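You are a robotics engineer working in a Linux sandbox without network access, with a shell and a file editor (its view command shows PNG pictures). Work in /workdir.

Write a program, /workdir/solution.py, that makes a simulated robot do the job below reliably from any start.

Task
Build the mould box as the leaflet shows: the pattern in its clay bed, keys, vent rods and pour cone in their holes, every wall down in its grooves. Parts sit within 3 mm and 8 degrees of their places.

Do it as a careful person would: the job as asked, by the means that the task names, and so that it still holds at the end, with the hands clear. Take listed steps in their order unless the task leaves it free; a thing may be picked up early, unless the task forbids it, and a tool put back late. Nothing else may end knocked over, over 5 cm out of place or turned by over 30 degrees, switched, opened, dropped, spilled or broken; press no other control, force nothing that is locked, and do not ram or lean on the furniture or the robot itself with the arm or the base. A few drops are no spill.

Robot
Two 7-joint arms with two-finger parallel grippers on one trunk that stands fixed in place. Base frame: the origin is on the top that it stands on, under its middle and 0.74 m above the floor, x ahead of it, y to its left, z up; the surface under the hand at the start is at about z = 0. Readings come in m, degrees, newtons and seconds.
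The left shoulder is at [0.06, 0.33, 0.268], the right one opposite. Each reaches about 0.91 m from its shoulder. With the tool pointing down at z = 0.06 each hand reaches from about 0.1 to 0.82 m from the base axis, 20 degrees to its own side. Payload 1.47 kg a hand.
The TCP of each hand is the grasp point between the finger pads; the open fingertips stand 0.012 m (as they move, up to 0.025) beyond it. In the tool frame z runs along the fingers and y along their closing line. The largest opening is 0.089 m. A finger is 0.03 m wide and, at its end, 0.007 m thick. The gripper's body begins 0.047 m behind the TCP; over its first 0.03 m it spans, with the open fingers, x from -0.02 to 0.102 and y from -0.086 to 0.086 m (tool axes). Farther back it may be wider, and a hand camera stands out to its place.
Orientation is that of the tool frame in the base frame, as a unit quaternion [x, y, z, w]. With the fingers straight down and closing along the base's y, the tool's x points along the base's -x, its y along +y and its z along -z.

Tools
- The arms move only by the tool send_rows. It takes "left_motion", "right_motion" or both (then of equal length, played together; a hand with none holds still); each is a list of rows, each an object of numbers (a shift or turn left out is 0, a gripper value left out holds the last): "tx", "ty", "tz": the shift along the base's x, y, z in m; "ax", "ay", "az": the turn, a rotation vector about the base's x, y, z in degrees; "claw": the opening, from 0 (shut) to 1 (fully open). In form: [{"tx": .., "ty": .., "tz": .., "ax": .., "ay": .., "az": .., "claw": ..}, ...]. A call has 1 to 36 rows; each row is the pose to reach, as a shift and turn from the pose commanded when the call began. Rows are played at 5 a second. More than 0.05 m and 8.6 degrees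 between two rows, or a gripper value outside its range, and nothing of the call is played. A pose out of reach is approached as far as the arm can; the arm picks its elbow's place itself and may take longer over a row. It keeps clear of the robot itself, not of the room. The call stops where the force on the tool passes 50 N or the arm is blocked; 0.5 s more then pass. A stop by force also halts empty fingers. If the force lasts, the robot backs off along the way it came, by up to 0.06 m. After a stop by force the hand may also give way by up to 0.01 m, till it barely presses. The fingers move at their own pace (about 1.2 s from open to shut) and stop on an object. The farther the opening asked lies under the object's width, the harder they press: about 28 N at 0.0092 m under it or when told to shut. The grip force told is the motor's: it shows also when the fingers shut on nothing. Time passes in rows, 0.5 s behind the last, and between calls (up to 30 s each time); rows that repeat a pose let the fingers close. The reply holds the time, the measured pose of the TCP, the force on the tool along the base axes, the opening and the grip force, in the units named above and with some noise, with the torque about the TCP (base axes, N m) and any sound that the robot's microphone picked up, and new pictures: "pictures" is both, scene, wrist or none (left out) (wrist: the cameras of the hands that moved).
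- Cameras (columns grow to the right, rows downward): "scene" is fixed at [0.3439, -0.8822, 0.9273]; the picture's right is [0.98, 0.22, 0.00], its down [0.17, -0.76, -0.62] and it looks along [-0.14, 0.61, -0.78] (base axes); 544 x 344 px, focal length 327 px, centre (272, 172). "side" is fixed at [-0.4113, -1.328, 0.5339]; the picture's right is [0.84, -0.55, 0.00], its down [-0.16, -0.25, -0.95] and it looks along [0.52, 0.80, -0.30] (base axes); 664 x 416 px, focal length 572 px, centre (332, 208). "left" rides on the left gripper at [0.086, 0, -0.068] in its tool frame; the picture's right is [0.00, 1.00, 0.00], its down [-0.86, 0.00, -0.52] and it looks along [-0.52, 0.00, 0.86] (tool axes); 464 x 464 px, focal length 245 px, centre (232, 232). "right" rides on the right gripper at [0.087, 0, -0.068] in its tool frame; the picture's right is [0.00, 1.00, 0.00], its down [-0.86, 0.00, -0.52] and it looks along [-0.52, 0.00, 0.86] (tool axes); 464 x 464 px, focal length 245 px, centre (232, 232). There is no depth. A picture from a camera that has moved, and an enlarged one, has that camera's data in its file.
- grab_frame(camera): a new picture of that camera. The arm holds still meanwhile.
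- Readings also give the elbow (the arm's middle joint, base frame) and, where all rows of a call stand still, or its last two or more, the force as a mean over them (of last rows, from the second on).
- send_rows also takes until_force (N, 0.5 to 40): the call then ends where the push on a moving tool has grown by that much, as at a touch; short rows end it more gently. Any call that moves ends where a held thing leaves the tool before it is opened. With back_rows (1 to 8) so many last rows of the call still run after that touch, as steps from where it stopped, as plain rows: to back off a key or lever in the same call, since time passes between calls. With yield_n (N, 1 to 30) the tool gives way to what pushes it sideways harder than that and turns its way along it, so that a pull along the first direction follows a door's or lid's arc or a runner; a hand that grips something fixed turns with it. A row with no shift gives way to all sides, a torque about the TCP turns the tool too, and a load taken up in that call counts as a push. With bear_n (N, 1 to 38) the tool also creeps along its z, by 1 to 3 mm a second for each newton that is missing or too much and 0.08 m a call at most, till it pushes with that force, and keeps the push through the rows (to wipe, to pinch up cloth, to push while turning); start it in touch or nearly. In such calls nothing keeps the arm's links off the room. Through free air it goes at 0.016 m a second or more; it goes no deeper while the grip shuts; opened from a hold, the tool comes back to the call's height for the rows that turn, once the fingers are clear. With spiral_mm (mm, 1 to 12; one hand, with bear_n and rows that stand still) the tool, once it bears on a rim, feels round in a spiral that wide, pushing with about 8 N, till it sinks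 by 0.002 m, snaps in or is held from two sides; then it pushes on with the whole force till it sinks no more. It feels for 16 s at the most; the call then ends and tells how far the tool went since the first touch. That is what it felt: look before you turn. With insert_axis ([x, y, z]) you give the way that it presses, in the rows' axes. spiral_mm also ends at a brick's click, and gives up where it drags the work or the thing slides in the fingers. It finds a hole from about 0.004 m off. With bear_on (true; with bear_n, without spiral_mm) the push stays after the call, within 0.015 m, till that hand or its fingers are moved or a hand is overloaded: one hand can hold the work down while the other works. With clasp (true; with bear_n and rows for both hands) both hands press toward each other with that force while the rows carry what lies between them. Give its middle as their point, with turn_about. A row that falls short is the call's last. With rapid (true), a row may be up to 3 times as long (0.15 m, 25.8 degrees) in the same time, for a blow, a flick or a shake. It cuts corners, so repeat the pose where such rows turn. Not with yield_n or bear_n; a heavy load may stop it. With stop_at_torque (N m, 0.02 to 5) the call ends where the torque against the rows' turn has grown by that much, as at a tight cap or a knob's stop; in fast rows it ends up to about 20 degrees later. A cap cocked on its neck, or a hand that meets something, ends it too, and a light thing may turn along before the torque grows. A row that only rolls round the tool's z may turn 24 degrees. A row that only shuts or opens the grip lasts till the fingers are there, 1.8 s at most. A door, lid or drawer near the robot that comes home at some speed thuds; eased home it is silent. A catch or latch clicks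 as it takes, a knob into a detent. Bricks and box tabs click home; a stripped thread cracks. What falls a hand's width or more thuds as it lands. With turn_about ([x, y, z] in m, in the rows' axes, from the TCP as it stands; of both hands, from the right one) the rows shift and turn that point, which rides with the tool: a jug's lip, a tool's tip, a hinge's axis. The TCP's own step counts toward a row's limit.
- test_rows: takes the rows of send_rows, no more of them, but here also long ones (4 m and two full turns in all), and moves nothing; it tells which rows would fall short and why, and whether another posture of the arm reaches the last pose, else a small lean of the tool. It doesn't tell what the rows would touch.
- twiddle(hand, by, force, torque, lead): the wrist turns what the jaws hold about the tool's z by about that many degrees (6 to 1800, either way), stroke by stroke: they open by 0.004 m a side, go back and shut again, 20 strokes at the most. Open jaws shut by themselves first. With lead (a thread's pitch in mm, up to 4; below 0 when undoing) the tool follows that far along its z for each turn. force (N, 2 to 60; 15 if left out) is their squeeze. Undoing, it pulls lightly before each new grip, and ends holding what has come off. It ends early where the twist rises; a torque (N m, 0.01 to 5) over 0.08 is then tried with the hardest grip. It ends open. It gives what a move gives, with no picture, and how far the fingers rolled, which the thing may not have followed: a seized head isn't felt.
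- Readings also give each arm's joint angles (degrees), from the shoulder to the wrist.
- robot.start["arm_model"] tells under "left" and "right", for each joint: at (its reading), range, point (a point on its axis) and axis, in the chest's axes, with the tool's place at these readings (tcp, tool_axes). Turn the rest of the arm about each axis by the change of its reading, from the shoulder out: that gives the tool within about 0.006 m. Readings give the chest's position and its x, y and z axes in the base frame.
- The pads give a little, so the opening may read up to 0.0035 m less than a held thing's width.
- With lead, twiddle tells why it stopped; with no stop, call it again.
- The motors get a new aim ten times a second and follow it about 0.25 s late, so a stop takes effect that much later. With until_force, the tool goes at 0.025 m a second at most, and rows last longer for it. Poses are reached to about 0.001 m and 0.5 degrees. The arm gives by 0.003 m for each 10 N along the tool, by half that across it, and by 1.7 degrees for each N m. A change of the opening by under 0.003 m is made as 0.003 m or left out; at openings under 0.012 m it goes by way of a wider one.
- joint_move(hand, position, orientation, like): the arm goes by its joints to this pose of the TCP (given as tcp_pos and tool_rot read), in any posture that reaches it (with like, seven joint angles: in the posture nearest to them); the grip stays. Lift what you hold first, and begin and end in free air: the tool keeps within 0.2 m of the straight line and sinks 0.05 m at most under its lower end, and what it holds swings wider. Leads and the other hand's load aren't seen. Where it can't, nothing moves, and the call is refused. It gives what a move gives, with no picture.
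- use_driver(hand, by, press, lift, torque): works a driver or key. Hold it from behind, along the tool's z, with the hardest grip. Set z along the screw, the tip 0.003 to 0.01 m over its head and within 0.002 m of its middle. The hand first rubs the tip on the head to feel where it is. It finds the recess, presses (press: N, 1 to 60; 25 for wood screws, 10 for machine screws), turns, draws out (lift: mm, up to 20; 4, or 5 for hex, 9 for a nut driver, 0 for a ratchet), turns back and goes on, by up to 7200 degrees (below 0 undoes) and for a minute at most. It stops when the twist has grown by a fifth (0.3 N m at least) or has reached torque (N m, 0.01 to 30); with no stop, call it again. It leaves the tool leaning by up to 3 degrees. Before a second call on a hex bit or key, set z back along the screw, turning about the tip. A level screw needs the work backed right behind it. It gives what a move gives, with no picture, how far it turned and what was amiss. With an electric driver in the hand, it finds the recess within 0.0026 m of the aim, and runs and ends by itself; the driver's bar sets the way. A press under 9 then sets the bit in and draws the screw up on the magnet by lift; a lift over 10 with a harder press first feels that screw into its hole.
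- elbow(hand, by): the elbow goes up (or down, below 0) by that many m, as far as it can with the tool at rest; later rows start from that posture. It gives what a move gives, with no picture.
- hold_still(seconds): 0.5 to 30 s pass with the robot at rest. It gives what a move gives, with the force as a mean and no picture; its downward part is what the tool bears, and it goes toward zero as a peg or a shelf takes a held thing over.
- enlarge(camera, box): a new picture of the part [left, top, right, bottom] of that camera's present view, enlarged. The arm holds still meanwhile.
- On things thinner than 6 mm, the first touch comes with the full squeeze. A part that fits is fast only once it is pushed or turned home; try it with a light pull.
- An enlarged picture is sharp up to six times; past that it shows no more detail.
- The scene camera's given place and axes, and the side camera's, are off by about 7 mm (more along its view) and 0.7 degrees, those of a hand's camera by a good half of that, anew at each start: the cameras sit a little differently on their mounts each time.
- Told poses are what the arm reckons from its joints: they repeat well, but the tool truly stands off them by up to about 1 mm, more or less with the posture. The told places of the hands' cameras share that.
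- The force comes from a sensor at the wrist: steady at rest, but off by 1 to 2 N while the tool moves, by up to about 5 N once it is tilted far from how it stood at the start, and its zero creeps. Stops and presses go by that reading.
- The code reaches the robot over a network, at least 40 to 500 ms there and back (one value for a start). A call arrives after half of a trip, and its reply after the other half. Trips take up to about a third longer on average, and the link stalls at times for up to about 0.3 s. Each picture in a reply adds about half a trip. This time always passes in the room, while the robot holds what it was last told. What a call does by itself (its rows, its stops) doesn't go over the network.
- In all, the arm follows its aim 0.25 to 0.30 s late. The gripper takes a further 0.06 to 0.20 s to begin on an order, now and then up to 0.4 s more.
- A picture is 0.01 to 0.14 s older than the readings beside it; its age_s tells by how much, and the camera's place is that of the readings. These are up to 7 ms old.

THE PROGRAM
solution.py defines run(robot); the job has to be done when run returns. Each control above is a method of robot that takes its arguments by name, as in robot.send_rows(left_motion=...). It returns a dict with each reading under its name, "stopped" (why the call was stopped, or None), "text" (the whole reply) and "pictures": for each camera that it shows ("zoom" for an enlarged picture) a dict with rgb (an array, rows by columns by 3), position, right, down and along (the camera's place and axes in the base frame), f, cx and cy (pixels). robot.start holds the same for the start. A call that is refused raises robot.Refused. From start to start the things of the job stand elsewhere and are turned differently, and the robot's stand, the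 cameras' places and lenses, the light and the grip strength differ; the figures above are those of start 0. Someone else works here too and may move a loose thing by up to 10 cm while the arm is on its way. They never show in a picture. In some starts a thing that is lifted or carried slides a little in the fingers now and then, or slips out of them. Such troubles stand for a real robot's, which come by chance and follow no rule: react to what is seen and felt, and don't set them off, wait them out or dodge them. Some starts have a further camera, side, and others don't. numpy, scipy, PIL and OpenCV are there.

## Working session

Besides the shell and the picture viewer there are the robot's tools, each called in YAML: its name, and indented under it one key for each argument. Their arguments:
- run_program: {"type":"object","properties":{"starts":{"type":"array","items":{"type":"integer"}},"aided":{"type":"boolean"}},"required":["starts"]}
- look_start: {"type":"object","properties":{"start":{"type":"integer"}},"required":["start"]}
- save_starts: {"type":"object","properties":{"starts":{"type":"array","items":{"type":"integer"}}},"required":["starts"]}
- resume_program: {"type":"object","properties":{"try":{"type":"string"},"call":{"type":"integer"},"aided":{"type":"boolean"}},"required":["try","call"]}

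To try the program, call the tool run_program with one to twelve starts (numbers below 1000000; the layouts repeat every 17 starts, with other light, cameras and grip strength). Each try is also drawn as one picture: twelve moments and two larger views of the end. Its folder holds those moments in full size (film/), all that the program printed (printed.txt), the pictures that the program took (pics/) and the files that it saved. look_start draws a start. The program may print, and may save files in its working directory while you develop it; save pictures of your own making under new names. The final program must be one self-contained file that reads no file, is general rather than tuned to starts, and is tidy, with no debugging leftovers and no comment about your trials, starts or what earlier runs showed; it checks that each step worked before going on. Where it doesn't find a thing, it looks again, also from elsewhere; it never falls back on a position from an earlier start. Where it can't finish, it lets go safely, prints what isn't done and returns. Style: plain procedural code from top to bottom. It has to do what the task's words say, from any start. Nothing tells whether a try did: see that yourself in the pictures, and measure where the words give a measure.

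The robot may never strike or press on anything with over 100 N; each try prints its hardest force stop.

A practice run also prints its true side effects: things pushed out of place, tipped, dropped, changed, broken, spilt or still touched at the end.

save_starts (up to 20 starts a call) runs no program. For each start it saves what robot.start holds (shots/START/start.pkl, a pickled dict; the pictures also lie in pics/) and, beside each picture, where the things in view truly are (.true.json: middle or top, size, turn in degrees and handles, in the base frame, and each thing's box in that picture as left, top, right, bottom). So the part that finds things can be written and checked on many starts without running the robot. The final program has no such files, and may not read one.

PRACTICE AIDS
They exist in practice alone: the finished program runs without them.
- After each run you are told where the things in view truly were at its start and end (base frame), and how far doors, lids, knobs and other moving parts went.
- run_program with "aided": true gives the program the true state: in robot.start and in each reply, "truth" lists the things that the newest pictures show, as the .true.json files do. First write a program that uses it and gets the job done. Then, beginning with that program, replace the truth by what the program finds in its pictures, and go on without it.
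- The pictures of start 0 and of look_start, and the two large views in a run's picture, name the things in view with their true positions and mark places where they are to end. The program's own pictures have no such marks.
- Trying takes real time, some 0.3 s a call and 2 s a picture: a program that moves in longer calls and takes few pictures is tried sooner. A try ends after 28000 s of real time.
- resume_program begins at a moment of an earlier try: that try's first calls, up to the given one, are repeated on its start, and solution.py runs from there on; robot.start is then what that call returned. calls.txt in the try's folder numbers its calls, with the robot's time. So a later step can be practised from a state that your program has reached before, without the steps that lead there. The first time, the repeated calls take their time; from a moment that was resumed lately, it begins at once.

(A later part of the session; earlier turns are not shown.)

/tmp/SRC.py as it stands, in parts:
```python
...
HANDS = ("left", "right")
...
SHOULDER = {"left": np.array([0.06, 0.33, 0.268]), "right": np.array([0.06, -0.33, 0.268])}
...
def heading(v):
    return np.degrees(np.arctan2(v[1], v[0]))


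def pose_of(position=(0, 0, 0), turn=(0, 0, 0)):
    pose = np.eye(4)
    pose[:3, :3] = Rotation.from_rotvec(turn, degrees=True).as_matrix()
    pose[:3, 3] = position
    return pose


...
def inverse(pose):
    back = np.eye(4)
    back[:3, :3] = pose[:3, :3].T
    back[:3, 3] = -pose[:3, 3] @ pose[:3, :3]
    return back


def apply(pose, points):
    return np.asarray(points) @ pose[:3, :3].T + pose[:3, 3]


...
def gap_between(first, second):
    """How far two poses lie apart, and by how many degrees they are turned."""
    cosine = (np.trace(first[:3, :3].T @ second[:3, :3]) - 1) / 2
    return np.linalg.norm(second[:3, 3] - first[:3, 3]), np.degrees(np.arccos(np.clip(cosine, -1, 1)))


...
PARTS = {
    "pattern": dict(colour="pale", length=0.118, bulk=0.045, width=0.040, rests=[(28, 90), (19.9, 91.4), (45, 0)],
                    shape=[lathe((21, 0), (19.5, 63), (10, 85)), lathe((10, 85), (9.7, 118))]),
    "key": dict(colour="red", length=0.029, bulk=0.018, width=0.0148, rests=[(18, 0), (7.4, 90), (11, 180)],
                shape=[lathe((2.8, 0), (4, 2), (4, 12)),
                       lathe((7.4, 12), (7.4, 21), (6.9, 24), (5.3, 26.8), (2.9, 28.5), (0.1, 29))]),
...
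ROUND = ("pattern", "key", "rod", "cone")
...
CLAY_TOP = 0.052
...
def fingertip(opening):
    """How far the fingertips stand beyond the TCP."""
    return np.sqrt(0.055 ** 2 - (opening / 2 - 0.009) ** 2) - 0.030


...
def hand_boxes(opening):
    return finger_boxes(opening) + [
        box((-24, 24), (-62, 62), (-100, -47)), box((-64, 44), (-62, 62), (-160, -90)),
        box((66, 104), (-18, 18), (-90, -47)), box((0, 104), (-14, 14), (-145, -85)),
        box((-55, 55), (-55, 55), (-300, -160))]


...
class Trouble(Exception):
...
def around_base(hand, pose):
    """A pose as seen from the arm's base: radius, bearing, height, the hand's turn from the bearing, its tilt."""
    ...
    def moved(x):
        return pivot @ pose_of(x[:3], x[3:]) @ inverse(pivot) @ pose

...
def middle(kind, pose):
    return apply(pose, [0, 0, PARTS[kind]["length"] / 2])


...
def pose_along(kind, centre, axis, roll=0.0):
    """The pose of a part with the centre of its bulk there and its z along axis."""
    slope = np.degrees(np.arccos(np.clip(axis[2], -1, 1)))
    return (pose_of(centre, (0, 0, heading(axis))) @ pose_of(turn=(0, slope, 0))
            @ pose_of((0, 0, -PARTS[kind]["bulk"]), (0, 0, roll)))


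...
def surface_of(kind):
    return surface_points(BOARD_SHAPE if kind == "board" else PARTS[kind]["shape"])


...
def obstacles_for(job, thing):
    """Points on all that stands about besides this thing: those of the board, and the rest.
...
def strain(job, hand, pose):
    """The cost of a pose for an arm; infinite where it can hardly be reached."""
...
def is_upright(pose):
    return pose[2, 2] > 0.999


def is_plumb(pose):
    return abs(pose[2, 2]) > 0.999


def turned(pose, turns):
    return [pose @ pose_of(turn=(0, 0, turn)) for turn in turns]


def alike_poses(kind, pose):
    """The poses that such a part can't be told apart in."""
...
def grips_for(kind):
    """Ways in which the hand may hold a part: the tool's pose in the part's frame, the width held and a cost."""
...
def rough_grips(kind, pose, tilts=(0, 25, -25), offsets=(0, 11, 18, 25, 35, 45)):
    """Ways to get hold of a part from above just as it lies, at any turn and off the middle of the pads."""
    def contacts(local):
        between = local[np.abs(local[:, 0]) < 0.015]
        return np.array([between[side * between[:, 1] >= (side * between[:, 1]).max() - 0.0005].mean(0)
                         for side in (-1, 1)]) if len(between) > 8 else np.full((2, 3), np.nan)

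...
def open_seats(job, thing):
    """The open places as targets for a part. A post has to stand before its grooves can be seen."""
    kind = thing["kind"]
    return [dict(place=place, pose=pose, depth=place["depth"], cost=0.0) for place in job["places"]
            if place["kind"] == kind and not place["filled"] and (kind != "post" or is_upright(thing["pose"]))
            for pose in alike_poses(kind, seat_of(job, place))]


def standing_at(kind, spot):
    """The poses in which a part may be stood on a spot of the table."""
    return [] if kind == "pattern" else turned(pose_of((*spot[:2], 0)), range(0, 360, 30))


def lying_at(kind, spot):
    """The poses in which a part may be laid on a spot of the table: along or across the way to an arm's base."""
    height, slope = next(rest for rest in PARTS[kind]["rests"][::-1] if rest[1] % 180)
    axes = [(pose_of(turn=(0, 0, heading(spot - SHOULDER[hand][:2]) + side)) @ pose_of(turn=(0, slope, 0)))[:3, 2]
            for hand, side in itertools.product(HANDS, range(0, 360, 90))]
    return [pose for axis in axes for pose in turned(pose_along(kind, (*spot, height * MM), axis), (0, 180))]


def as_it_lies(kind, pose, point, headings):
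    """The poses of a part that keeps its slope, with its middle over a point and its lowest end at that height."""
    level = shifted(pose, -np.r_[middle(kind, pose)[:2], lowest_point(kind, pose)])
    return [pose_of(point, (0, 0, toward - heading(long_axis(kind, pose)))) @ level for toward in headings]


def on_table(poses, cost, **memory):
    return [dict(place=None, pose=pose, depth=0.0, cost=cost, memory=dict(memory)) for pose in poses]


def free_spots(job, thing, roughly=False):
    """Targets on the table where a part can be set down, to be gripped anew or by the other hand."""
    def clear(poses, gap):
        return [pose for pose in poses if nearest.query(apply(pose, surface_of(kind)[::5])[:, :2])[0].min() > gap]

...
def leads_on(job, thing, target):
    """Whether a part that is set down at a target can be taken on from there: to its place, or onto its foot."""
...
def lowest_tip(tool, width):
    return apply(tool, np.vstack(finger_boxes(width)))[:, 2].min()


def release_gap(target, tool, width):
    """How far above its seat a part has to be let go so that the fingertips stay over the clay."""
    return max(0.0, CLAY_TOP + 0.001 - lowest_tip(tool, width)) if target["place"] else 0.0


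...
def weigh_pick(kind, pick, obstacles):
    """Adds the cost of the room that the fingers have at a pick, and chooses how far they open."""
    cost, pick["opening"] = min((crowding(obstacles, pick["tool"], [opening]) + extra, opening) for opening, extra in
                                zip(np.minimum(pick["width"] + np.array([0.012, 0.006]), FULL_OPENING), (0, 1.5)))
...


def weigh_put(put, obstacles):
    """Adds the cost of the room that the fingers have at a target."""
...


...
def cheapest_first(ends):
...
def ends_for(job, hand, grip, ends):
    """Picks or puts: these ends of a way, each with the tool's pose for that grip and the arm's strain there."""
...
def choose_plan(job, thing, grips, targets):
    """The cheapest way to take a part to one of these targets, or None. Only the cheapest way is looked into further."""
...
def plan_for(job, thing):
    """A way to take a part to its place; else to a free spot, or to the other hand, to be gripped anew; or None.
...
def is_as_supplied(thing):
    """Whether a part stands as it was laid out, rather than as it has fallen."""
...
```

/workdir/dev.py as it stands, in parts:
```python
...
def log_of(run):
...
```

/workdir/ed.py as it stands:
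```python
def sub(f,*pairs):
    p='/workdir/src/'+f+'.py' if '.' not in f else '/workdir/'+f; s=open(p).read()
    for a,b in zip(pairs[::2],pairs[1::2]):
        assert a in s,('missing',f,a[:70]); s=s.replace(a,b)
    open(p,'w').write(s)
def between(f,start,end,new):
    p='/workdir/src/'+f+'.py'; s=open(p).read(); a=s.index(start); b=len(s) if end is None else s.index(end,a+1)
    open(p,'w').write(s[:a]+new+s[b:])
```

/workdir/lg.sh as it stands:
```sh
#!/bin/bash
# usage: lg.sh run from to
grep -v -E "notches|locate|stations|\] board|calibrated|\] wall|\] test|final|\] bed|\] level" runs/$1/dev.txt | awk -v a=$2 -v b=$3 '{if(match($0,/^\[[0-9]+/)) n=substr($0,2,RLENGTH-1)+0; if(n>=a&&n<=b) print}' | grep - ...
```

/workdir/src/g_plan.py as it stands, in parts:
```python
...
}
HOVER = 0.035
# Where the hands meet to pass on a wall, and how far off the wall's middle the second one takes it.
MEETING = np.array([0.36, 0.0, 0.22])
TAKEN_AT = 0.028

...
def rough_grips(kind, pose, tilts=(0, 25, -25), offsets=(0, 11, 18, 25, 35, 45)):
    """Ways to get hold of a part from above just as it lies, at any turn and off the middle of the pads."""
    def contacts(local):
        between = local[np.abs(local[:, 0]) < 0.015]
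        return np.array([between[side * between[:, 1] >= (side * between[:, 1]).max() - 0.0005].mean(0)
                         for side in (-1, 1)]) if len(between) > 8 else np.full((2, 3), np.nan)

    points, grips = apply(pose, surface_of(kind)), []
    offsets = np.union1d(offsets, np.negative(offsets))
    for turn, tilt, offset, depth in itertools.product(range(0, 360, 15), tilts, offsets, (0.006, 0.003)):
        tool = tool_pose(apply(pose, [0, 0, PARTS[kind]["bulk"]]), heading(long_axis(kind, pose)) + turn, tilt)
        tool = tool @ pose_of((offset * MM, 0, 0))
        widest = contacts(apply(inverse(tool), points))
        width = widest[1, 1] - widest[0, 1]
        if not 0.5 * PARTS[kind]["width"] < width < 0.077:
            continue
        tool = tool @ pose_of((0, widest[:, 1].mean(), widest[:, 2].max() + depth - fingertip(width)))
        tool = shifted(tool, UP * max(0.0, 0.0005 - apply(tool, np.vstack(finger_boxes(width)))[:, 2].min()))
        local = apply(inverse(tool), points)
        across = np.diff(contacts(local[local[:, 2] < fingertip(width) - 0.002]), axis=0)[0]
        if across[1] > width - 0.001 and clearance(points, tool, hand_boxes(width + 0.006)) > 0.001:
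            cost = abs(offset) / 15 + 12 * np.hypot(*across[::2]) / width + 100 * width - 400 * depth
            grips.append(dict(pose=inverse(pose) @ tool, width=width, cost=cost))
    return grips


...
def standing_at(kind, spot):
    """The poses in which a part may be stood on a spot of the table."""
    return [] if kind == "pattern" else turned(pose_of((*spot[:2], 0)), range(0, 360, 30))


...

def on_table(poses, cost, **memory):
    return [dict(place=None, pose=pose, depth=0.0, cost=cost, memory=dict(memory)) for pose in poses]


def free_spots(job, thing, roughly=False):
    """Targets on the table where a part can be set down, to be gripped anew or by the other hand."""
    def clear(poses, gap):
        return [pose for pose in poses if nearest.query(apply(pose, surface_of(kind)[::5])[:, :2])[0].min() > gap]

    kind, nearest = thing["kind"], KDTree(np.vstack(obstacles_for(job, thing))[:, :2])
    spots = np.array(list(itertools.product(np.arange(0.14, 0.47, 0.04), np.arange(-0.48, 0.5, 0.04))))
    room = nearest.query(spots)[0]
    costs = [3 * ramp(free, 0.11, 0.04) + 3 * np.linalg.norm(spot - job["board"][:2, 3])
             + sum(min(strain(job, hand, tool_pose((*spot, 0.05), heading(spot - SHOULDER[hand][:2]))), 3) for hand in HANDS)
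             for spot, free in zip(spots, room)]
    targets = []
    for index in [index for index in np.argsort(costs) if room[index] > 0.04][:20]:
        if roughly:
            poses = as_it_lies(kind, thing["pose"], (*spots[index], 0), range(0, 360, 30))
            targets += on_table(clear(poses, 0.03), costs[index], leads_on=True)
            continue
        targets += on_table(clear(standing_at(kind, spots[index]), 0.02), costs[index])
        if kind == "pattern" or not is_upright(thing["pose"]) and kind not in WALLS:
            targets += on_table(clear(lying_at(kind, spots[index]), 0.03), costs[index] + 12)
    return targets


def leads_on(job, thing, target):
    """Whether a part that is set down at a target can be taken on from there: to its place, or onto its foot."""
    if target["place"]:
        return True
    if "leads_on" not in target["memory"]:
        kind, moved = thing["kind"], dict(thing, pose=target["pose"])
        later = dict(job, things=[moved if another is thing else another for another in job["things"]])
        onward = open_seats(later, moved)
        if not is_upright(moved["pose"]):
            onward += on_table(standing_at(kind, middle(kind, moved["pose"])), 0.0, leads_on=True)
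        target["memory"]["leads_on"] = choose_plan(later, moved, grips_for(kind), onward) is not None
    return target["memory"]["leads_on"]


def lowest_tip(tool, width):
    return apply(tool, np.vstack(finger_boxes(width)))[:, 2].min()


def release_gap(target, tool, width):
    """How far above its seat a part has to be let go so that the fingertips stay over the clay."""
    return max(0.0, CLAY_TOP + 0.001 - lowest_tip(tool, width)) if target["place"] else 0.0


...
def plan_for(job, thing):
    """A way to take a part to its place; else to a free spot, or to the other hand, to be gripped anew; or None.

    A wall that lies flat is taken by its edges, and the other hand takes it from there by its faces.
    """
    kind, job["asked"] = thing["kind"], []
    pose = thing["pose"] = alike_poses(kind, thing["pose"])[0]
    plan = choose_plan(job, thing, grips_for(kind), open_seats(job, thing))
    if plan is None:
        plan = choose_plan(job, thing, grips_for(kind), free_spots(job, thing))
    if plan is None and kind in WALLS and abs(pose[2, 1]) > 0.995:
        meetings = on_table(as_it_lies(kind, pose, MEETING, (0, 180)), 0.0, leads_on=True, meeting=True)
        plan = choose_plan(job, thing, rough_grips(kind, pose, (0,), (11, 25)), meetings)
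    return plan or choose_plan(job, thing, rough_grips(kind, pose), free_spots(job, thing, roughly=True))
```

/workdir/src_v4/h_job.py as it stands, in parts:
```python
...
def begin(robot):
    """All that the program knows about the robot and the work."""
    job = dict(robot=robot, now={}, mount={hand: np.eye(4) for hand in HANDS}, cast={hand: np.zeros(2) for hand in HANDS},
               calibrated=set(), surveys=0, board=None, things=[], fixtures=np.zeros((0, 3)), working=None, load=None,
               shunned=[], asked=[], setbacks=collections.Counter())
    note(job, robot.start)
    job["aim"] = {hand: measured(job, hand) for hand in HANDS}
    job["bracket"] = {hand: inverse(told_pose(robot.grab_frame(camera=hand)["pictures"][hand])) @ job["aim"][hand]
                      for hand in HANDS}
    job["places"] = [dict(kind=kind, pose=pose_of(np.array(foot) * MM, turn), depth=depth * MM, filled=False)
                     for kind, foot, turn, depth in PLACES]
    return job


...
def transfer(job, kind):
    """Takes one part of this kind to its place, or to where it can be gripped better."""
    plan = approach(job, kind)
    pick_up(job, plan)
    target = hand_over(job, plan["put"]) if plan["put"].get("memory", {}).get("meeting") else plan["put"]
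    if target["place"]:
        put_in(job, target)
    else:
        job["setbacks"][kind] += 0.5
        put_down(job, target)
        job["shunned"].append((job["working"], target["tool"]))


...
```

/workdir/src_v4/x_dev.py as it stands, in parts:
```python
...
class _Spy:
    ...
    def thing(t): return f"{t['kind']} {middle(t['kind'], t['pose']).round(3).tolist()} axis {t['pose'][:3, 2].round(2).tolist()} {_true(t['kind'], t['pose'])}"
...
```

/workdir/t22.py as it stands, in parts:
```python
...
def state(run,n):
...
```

```bash
cd /workdir && cat > p12.py <<'EOF'
from ed import *
sub('g_plan', 'across = np.diff(contacts(local[local[:, 2] < fingertip(width) - 0.002]), axis=0)[0]',
 '''across = np.diff(contacts(local[(local[:, 2] < fingertip(width) - 0.002) & (np.abs(local[:, 0]) < 0.01)]), axis=0)[0]''',
 '''    for index in [index for index in np.argsort(costs) if room[index] > 0.04][:20]:
        if roughly:
            poses = as_it_lies(kind, thing["pose"], (*spots[index], 0), range(0, 360, 30))
            targets += on_table(clear(poses, 0.03), costs[index], leads_on=True)
''','''    for index in [index for index in np.argsort(costs) if room[index] > 0.04][:20]:
        if roughly:
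            poses = as_it_lies(kind, thing["pose"], (*spots[index], 0), range(0, 360, 30))
            targets += on_table(clear(poses, 0.03), costs[index])
''',
 '''    """Whether a part that is set down at a target can be taken on from there: to its place, or onto its foot."""''',
 '''    """Whether a part that is set down at a target can be taken on from there: to its place, its foot or its side."""''',
 '''            onward += on_table(standing_at(kind, middle(kind, moved["pose"])), 0.0, leads_on=True)
''','''            stand = lying_at if is_plumb(moved["pose"]) else standing_at
            onward += on_table(stand(kind, middle(kind, moved["pose"])[:2]), 0.0, leads_on=True)
''',
 'pose_of((*spot[:2], 0))', 'pose_of((*spot, 0))',
 '''    return plan or choose_plan(job, thing, rough_grips(kind, pose), free_spots(job, thing, roughly=True))''',
 '''    if plan is None:
        grips, spots = rough_grips(kind, pose), free_spots(job, thing, roughly=True)
        elsewhere = [dict(spot, memory=dict(leads_on=True)) for spot in spots if gap_between(spot["pose"], pose)[0] > 0.08]
        plan = choose_plan(job, thing, grips, spots[:80]) or choose_plan(job, thing, grips, elsewhere)
    return plan''')
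EOF
python3 p12.py && python3 build.py dev && ./lg.sh 023_start75 100 2000 | grep -v "odd key" | grep -E "plan|down|trouble|study|odd|DROP|!!" | head -20; cat > t23.py <<'EOF'
from t22 import *
import sys
def chain(run,n,kind):
    job=state(run,n); thing=[t for t in job['things'] if t['kind']==kind and not is_as_supplied(t)][0]
    job['fixtures'][np.abs(job['fixtures'][:,2]-.021)<.0005,2]=.019
    for i in range(4):
        t=time.time(); p=plan_for(job,thing)
        if not p: print(run,n,'none',round(time.time()-t,1)); break
        print(run,n,kind,p['hand'],round(p['cost'],1),around_base(p['hand'],p['pick']['tool']).round(2),around_base(p['hand'],p['put']['tool']).round(2),'w %.0f'%(p['pick']['width']*1e3),'tcp in part',(inverse(p['pick']['pose'])@p['pick']['tool'])[:3,3]*1e3//1,'seat' if p['put']['place'] else p['put']['pose'][2,2].round(2),round(time.time()-t,1))
        if p['put']['place']: break
        thing['pose']=p['put']['pose']
if __name__=='__main__':
    for a in sys.argv[1:]:
        r,n,k=a.split(':'); chain(r,int(n),k)
EOF
python3 t23.py 023_start77:660:cone 023_start77:617:cone 023_start74:406:rod 023_start74:894:cone
```

```text
2012 lines
undefined: [] unused: []
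[106 t144] plan rod right cost 0.5 [0.24,4.94,0.06,-4.94,0] -> [0.4,24.39,0.09,-5.27,0]  w 6+12
   !! 117 None ['heard: thud'] [0.3537,-0.2643,0.2202]
   DROPPED rod 5 10 [ 0.354 -0.264  0.22 ]
[117 t160] trouble {'rod: dropped (dev)'}
   odd rod [0.377,-0.26,0.003] axis [0.67,0.74,0] true-est [-0.1,0.4,-0] tilt 90
[237 t308] study rod ['rod [0.383,-0.254,0.003] axis [0.69,0.72,-0] true-est [-6.2,-6.4,0] tilt 90']
[239 t308] plan rod right cost 0.1 [0.24,-6.08,0.06,6.08,0] -> [0.4,24.38,0.09,-5.2,0]  w 6+12
   !! 250 None ['heard: thud'] [0.2959,-0.3555,0.22]
   DROPPED rod 3 11 [ 0.296 -0.356  0.22 ]
[250 t337] trouble {'rod: dropped (dev)'}
   odd rod [0.376,-0.261,0.003] axis [0.67,0.74,0] true-est [0.6,0.8,0] tilt 90
   odd rod [0.295,-0.343,0.045] axis [-0.04,0.42,0.91] true-est [-0.4,-1.3,-3.3] tilt 25
[368 t484] study rod ['rod [0.383,-0.253,0.003] axis [0.69,0.72,0] true-est [-6.4,-7,0] tilt 90']
[388 t504] study rod ['rod [0.295,-0.344,0.042] axis [0.03,-0.41,-0.91] true-est [-0.4,0.1,-0.1] tilt 25']
[390 t504] plan rod right cost 1.9 [0.23,-1.06,0.06,-84.2,24.35] -> [0.4,24.38,0.09,-5.13,0]  w 6+12
[409 t540] trouble {'rod: there is no way to grip the rod'}
   odd rod [0.377,-0.26,0.003] axis [0.67,0.74,0] true-est [-0.2,0.5,0] tilt 90
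[529 t703] study rod ['rod [0.377,-0.26,0.003] axis [0.69,0.72,0] true-est [-0.4,-0.1,0] tilt 90']
[532 t703] plan rod right cost 19.0 [0.33,12.46,0.03,-101.32,-0] -> [0.52,39.52,0.03,-84.52,-0] RELAY w 32+12
[536 t718] trouble {'rod: the rod is not where it was'}
023_start77 660 cone left 11.6 [   0.46  -26.64    0.03 -134.51   25.  ] [ 0.4  14.93  0.03 15.07 25.  ] w 28 tcp in part [12.  2. 28.] -1.0 125.0
023_start77 660 cone left 9.5 [  0.43  15.36   0.03  -0.36 -25.  ] [  0.43 -29.81   0.03  14.81 -25.  ] w 28 tcp in part [11.  5. 28.] -1.0 60.1
023_start77 660 cone left 10.5 [  0.43 -29.81   0.03  14.81 -25.  ] [  0.43  15.36   0.03  -0.36 -25.  ] w 28 tcp in part [11.  5. 28.] -1.0 109.5
023_start77 660 cone left 9.5 [  0.43  15.36   0.03  -0.36 -25.  ] [  0.43 -29.81   0.03  14.81 -25.  ] w 28 tcp in part [-11.   7.  28.] -1.0 61.4
023_start77 617 cone right 9.8 [  0.49 -23.24   0.03  -1.37  25.  ] [  0.4  -15.39   0.03   0.39  25.  ] w 28 tcp in part [12.  1. 28.] -1.0 39.8
023_start77 617 cone right 10.1 [  0.43 -16.21   0.03 -28.79 -25.  ] [  0.58  50.21   0.03 -65.21 -25.  ] w 28 tcp in part [-13.  -2.  28.] -1.0 41.1
023_start77 617 cone left 10.2 [  0.43 -29.81   0.03  14.81 -25.  ] [  0.43  15.37   0.03  -0.37 -25.  ] w 28 tcp in part [12.  1. 28.] -1.0 64.5
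023_start77 617 cone left 9.2 [  0.43  15.37   0.03  -0.37 -25.  ] [  0.43 -29.81   0.03  14.81 -25.  ] w 28 tcp in part [  1. -13.  28.] -1.0 45.5
023_start74 406 rod left 7.4 [  0.65 -45.39   0.02 -14.59   0.  ] [  0.57 -45.71   0.02  45.71   0.  ] w 60 tcp in part [-19.   0.  29.] 0.0 2.3
023_start74 406 rod right 10.8 [ 0.46 29.46  0.03 60.54 45.  ] [  0.49  47.15   0.09 -57.8  -45.  ] w 6 tcp in part [26.  0. 54.] seat 0.2
023_start74 894 cone right 8.6 [ 0.51 18.61  0.03 58.24 -0.  ] [ 0.41 22.62  0.03  7.38 -0.  ] w 16 tcp in part [-21.   0.   8.] 0.2 3.1
023_start74 894 cone left 11.6 [   0.64  -48.61    0.03 -101.39   33.39] [  0.52 -57.58   0.1   76.91 -45.  ] w 28 tcp in part [17.  0. 57.] seat 0.1
```

```bash
cd /workdir && cat > t27.py <<'EOF'
from t22 import *
job=state('023_start77',617); kind='cone'; thing=[t for t in job['things'] if t['kind']==kind][0]
thing['pose']=alike_poses(kind,thing['pose'])[0]; ob=obstacles_for(job,thing)
T=free_spots(job,thing); print(len(T), sum(abs(t['pose'][2,2])<.5 for t in T), np.unique(np.round([middle(kind,t['pose'])[:2] for t in T if t['pose'][2,2]>.9],2),axis=0).tolist())
for xy in [(0.521,-0.528),(0.46,-0.44),(0.46,0.44)]:
 thing['pose'][:2,3]=xy
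 for g in grips_for(kind):
  for hand in HANDS:
    picks=ends_for(job,hand,g,[dict(pose=p,cost=0.) for p in alike_poses(kind,thing['pose'])])
    for p in picks: weigh_pick(kind,p,ob)
    picks=cheapest_first(picks)
    if not picks: continue
    puts=ends_for(job,hand,g,T)[:100]
    n=len(puts)
    for p in puts: weigh_put(p,ob)
    puts=cheapest_first(puts)
    print(xy,hand,'tilt %.0f'%np.degrees(np.arccos(-g['pose'][2,2])),len(picks),n,len(puts),[(round(p['cost'],1),leads_on(job,thing,p)) for p in puts[:4]])
p=lying_at(kind,np.array([.46,-.44]))
for g in grips_for(kind):
  if g['pose'][2,2]>.3:
    for q in p[8:]:
        t=q@g['pose']
        if t[2,2]<-.3: print(around_base('right',t).round(2), strain(job,'right',t), (apply(t, np.array(hand_boxes(g['width'])))[..., 2].min(1)*1e3).round(1))
EOF
python3 t27.py
```

```text
538 298 [[0.18, 0.12], [0.22, 0.48], [0.26, 0.44], [0.26, 0.48], [0.3, 0.44], [0.3, 0.48], [0.34, 0.44], [0.34, 0.48], [0.38, 0.44], [0.38, 0.48], [0.42, -0.48], [0.42, 0.12], [0.42, 0.44], [0.42, 0.48], [0.46, -0.48], [0.46, -0.44], [0.46, 0.12], [0.46, 0.4], [0.46, 0.44], [0.46, 0.48]]
(0.521, -0.528) right tilt 135 15 40 0 []
(0.521, -0.528) right tilt 125 15 38 0 []
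(0.521, -0.528) right tilt 180 15 0 0 []
(0.521, -0.528) right tilt 180 15 0 0 []
(0.46, -0.44) left tilt 135 5 100 0 []
(0.46, -0.44) right tilt 135 17 40 0 []
(0.46, -0.44) left tilt 125 2 100 0 []
(0.46, -0.44) right tilt 125 12 38 0 []
(0.46, -0.44) right tilt 180 20 0 0 []
(0.46, -0.44) right tilt 180 20 0 0 []
(0.46, 0.44) left tilt 135 14 100 0 []
(0.46, 0.44) left tilt 125 14 100 0 []
(0.46, 0.44) right tilt 125 1 38 0 []
(0.46, 0.44) left tilt 180 20 0 0 []
(0.46, 0.44) left tilt 180 20 0 0 []
[   0.4   -15.38    0.02 -180.    -54.8 ] inf [ 22.   -5.7   4.6  -5.7   4.6  29.1  37.6 -36.2 -14.3  68.9]
[  0.42 -17.25   0.02 -88.12 -54.8 ] 3.947080740863982 [ 22.   -5.7   4.6  -5.7   4.6  29.1  37.6 -36.2 -14.3  68.9]
[  0.43 -15.38   0.02   0.   -54.8 ] 4.2062004156971255 [ 22.   -5.7   4.6  -5.7   4.6  29.1  37.6 -36.2 -14.3  68.9]
[  0.42 -13.5    0.02  88.12 -54.8 ] 3.947080740863982 [ 22.   -5.7   4.6  -5.7   4.6  29.1  37.6 -36.2 -14.3  68.9]
[   0.4   -15.38    0.03 -180.    -44.8 ] inf [ 31.2  -2.9   7.7  -2.9   7.7  42.4  58.8 -14.   13.  100.7]
[  0.42 -17.03   0.03 -88.34 -44.8 ] 3.2811436550453728 [ 31.2  -2.9   7.7  -2.9   7.7  42.4  58.8 -14.   13.  100.7]
[  0.43 -15.38   0.03   0.   -44.8 ] 3.0349496598548447 [ 31.2  -2.9   7.7  -2.9   7.7  42.4  58.8 -14.   13.  100.7]
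[  0.42 -13.72   0.03  88.34 -44.8 ] 3.2811436550453728 [ 31.2  -2.9   7.7  -2.9   7.7  42.4  58.8 -14.   13.  100.7]
[  0.4  -15.38   0.03   0.    44.8 ] 2.9866666666666695 [ 31.2  -2.9   7.7  -2.9   7.7  42.4  44.7 105.8  86.3 100.7]
[  0.42 -17.03   0.03  91.66  44.8 ] 3.292189678287965 [ 31.2  -2.9   7.7  -2.9   7.7  42.4  44.7 105.8  86.3 100.7]
[   0.43  -15.38    0.03 -180.     44.8 ] inf [ 31.2  -2.9   7.7  -2.9   7.7  42.4  44.7 105.8  86.3 100.7]
[  0.42 -13.72   0.03 -91.66  44.8 ] 3.292189678287966 [ 31.2  -2.9   7.7  -2.9   7.7  42.4  44.7 105.8  86.3 100.7]
[  0.4  -15.38   0.02   0.    54.8 ] 3.6533333333333347 [ 22.   -5.7   4.6  -5.7   4.6  29.1  21.2 102.7  70.7  68.9]
[  0.42 -17.25   0.02  91.88  54.8 ] 3.959585925802687 [ 22.   -5.7   4.6  -5.7   4.6  29.1  21.2 102.7  70.7  68.9]
[   0.43  -15.38    0.02 -180.     54.8 ] inf [ 22.   -5.7   4.6  -5.7   4.6  29.1  21.2 102.7  70.7  68.9]
[  0.42 -13.5    0.02 -91.88  54.8 ] 3.959585925802687 [ 22.   -5.7   4.6  -5.7   4.6  29.1  21.2 102.7  70.7  68.9]
```

```bash
cd /workdir && cat > p13.py <<'EOF'
from ed import *
between('g_plan','def on_table','def free_spots','''def on_table(poses, cost, depth=0.0, **more):
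    return [dict(place=None, pose=pose, depth=depth, cost=cost, **more) for pose in poses]


''')
between('g_plan','def leads_on','def lowest_tip','''def leads_on(job, thing, target):
    """Whether a part that is set down at a target can be taken on from there: to its place, its foot or its side."""
    if target["place"] or target.get("anyway"):
        return True
    kind, moved = thing["kind"], dict(thing, pose=target["pose"])
    alike = tuple(moved["pose"][:3, 2 if kind in ROUND else 0:].round(3).ravel())
    if alike not in job["foreseen"]:
        later = dict(job, things=[moved if another is thing else another for another in job["things"]])
        onward, spot = open_seats(later, moved), middle(kind, moved["pose"])[:2]
        if not is_upright(moved["pose"]):
            poses, depth = (lying_at(kind, spot), LAID_FROM) if is_plumb(moved["pose"]) else (standing_at(kind, spot), 0.0)
            onward += on_table(poses, 0.0, depth, anyway=True)
        job["foreseen"][alike] = choose_plan(later, moved, grips_for(kind), onward) is not None
    return job["foreseen"][alike]


''')
sub('g_plan','costs[index] + 12)','costs[index] + 12, LAID_FROM)',
 'HOVER = 0.035\n','HOVER = 0.035\n# A part that is laid on its side is treated as if it went in so deep: it may drop the last millimetres.\nLAID_FROM = 0.012\n',
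 '''    """How far above its seat a part has to be let go so that the fingertips stay over the clay."""
    return max(0.0, CLAY_TOP + 0.001 - lowest_tip(tool, width)) if target["place"] else 0.0''',
 '''    """How far above a target a part has to be let go so that the fingertips stay over the clay or the table."""
    return max(0.0, (CLAY_TOP + 0.001 if target["place"] else -0.001) - lowest_tip(tool, width))''',
 'kind, job["asked"] = thing["kind"], []','kind, job["asked"], job["foreseen"] = thing["kind"], [], {}',
 'leads_on=True, meeting=True','anyway=True, meeting=True',
 'dict(spot, memory=dict(leads_on=True))','dict(spot, anyway=True)','spots[:80]','spots')
sub('h_job','plan["put"].get("memory", {}).get("meeting")','plan["put"].get("meeting")','shunned=[], asked=[],','shunned=[], asked=[], foreseen={},')
EOF
python3 p13.py && python3 build.py dev && python3 t23.py 023_start77:660:cone 023_start77:617:cone 023_start75:529:rod
```

```text
2015 lines
undefined: [] unused: []
Still running in the background as job /tmp/bash_jobs.1000/114d47e7f3b5 (pid 6671).
```

```bash
J=/tmp/bash_jobs.1000/114d47e7f3b5; cat $J/stdout $J/stderr; cat $J/rc; ps aux | grep t23 | head
```

```text
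2015 lines
undefined: [] unused: []
023_start77 660 cone left 11.6 [   0.46  -26.64    0.03 -134.51   25.  ] [ 0.4  14.93  0.03 15.07 25.  ] w 28 tcp in part [12.  2. 28.] -1.0 166.0
023_start77 660 cone left 9.5 [  0.43  15.36   0.03  -0.36 -25.  ] [  0.43 -29.81   0.03  14.81 -25.  ] w 28 tcp in part [11.  5. 28.] -1.0 75.4
023_start77 660 cone left 10.5 [  0.43 -29.81   0.03  14.81 -25.  ] [  0.43  15.36   0.03  -0.36 -25.  ] w 28 tcp in part [11.  5. 28.] -1.0 117.3
023_start77 660 cone left 9.5 [  0.43  15.36   0.03  -0.36 -25.  ] [  0.43 -29.81   0.03  14.81 -25.  ] w 28 tcp in part [-11.   7.  28.] -1.0 80.2
023_start77 617 cone right 9.8 [  0.49 -23.24   0.03  -1.37  25.  ] [  0.4  -15.39   0.03   0.39  25.  ] w 28 tcp in part [12.  1. 28.] -1.0 27.0
023_start77 617 cone right 10.1 [  0.43 -16.21   0.03 -28.79 -25.  ] [  0.58  50.21   0.03 -65.21 -25.  ] w 28 tcp in part [-13.  -2.  28.] -1.0 26.2
023_start77 617 cone left 10.2 [  0.43 -29.81   0.03  14.81 -25.  ] [  0.43  15.37   0.03  -0.37 -25.  ] w 28 tcp in part [12.  1. 28.] -1.0 63.7
023_start77 617 cone left 9.2 [  0.43  15.37   0.03  -0.37 -25.  ] [  0.43 -29.81   0.03  14.81 -25.  ] w 28 tcp in part [  1. -13.  28.] -1.0 40.6
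023_start75 529 none 6.5
0
agent     6809  0.0  0.0   4320  2652 ?        S    01:26   0:00 grep t23
```

```bash
cd /workdir && cat > t27.py <<'EOF'
from t22 import *
job=state('023_start77',617); job['foreseen']={}; kind='cone'; thing=[t for t in job['things'] if t['kind']==kind][0]
thing['pose']=alike_poses(kind,thing['pose'])[0]; ob=obstacles_for(job,thing)
T=free_spots(job,thing)
for g in grips_for(kind):
  for hand in HANDS[1:]:
    picks=ends_for(job,hand,g,[dict(pose=p,cost=0.) for p in alike_poses(kind,thing['pose'])])
    for p in picks: weigh_pick(kind,p,ob)
    picks=cheapest_first(picks)
    if not picks: continue
    puts=ends_for(job,hand,g,T)[:100]
    for p in puts[:3]: print(p['depth'],release_gap(p,p['tool'],p['width']),around_base(hand,p['tool']).round(2))
    n=len(puts)
    for p in puts: weigh_put(p,ob)
    puts=cheapest_first(puts)
    print(hand,'tilt %.0f'%np.degrees(np.arccos(-g['pose'][2,2])),len(picks),n,len(puts),[(round(p['cost'],1),leads_on(job,thing,p)) for p in puts[:4]])
EOF
timeout 200 python3 t27.py; grep -n "LAID_FROM" src/*.py
```

```text
0.012 0.004686108468385825 [  0.6   49.63   0.02 102.67 -54.8 ]
0.012 0.004686108468385822 [  0.6   47.07   0.02 -88.71 -54.8 ]
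0.012 0.004686108468385829 [  0.44 -19.26   0.02  45.54 -54.8 ]
right tilt 135 15 40 0 []
0.012 0.0018733412590974845 [  0.6   47.22   0.03 -88.86 -44.8 ]
0.012 0.0018733412590974845 [  0.6   49.48   0.03 102.82 -44.8 ]
0.012 0.0018733412590974845 [  0.61  47.26   0.03 -74.96 -44.8 ]
right tilt 125 15 38 0 []
right tilt 180 15 0 0 []
right tilt 180 15 0 0 []
src/g_plan.py:23:LAID_FROM = 0.012
src/g_plan.py:227:            targets += on_table(clear(lying_at(kind, spots[index]), 0.03), costs[index] + 12, LAID_FROM)
src/g_plan.py:241:            poses, depth = (lying_at(kind, spot), LAID_FROM) if is_plumb(moved["pose"]) else (standing_at(kind, spot), 0.0)
```

```bash
cd /workdir && cat > p14.py <<'EOF'
from ed import *
between('g_plan','def lying_at','def as_it_lies','''def lying_at(kind, spot):
    """The poses in which a part may be laid on a spot of the table: along or across the way to an arm's base."""
    centre = (*spot, PARTS[kind]["width"] / 2)
    axes = [pose_of(turn=(0, 0, heading(spot - SHOULDER[hand][:2]) + side))[:3, 0]
            for hand, side in itertools.product(HANDS, range(0, 360, 90))]
    return [pose for axis in axes for pose in turned(pose_along(kind, centre, axis), (0, 180))]


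''')
EOF
python3 p14.py && timeout 100 python3 t27.py | grep tilt; timeout 300 python3 t23.py 023_start77:617:cone 023_start77:660:cone
```

```text
right tilt 135 15 38 0 []
right tilt 125 15 35 20 [(np.float64(18.8), True), (np.float64(18.9), True), (np.float64(18.9), True), (np.float64(19.2), True)]
right tilt 180 15 0 0 []
right tilt 180 15 0 0 []
023_start77 617 cone right 26.9 [  0.49 -23.49   0.03   7.19  55.  ] [  0.43 -21.42   0.03 -42.3  -35.  ] w 28 tcp in part [15.  0. 30.] 0.0 0.6
023_start77 617 cone right 10.5 [  0.41 -18.9    0.03 -44.82  45.  ] [  0.37  33.4    0.1   -0.05 -45.  ] w 28 tcp in part [17. -1. 57.] seat 0.1
023_start77 660 cone left 11.6 [   0.46  -26.64    0.03 -134.51   25.  ] [ 0.4  14.93  0.03 15.07 25.  ] w 28 tcp in part [12.  2. 28.] -1.0 46.3
023_start77 660 cone left 26.7 [  0.4   16.13   0.03 -21.07  55.  ] [  0.33  28.18   0.03   0.   -35.  ] w 28 tcp in part [15.  0. 30.] 0.0 0.8
023_start77 660 cone left 12.2 [ 0.3  28.18  0.03  0.   55.  ] [  0.55 -56.03   0.1   74.39 -35.  ] w 28 tcp in part [14.  0. 60.] seat 0.1
```

```bash
cd /workdir && cat > t28.py <<'EOF'
from t22 import *
import sys
run,n,kind=sys.argv[1],int(sys.argv[2]),sys.argv[3]
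job=state(run,n); thing=[t for t in job['things'] if t['kind']==kind and not is_as_supplied(t)][0]
c=middle(kind,thing['pose']); S=2000
im=np.full((500,500,3),255,np.uint8)
def px(p): return np.int32(np.c_[250-(p[:,1]-c[1])*S,250-(p[:,0]-c[0])*S])
b,r=obstacles_for(job,thing)
for pts in (b,r):
    pts=pts[np.argsort(pts[:,2])]
    for q,z in zip(px(pts),pts[:,2]): cv2.circle(im,tuple(q.tolist()),3,(int(min(255,z*2500)),int(200-min(200,z*2000)),90),-1)
for q in px(apply(thing['pose'],surface_of(kind))): cv2.circle(im,tuple(q.tolist()),2,(0,0,255),-1)
L=log_of(run); l=[l for l in L if l['tag']=='study' and l['n']==n][0]
ph=cv2.imdecode(l['shots'][0]['jpg'],1)[...,::-1]; ph2=cv2.imdecode(l['shots'][-1]['jpg'],1)[...,::-1]
cv2.imwrite('view/crowd.png',np.hstack([im,cv2.resize(ph,(500,500)),cv2.resize(ph2,(500,500))]))
EOF
python3 t28.py 023_start75 529 rod
```

```text
(no output)
```

View /workdir/view/crowd.png

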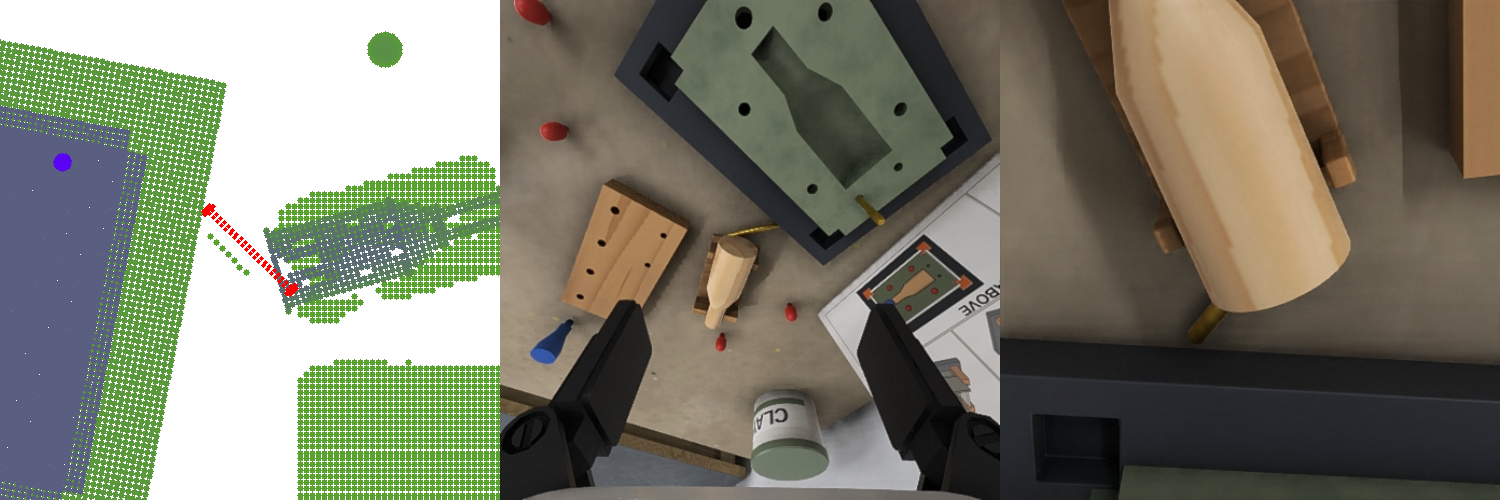

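```bash
cd /workdir && echo "_ABORT, _CALLS = 6, 1600" > cfg0.py && python3 build.py dev cfg0.py
```

```text
2017 lines
undefined: [] unused: []
```

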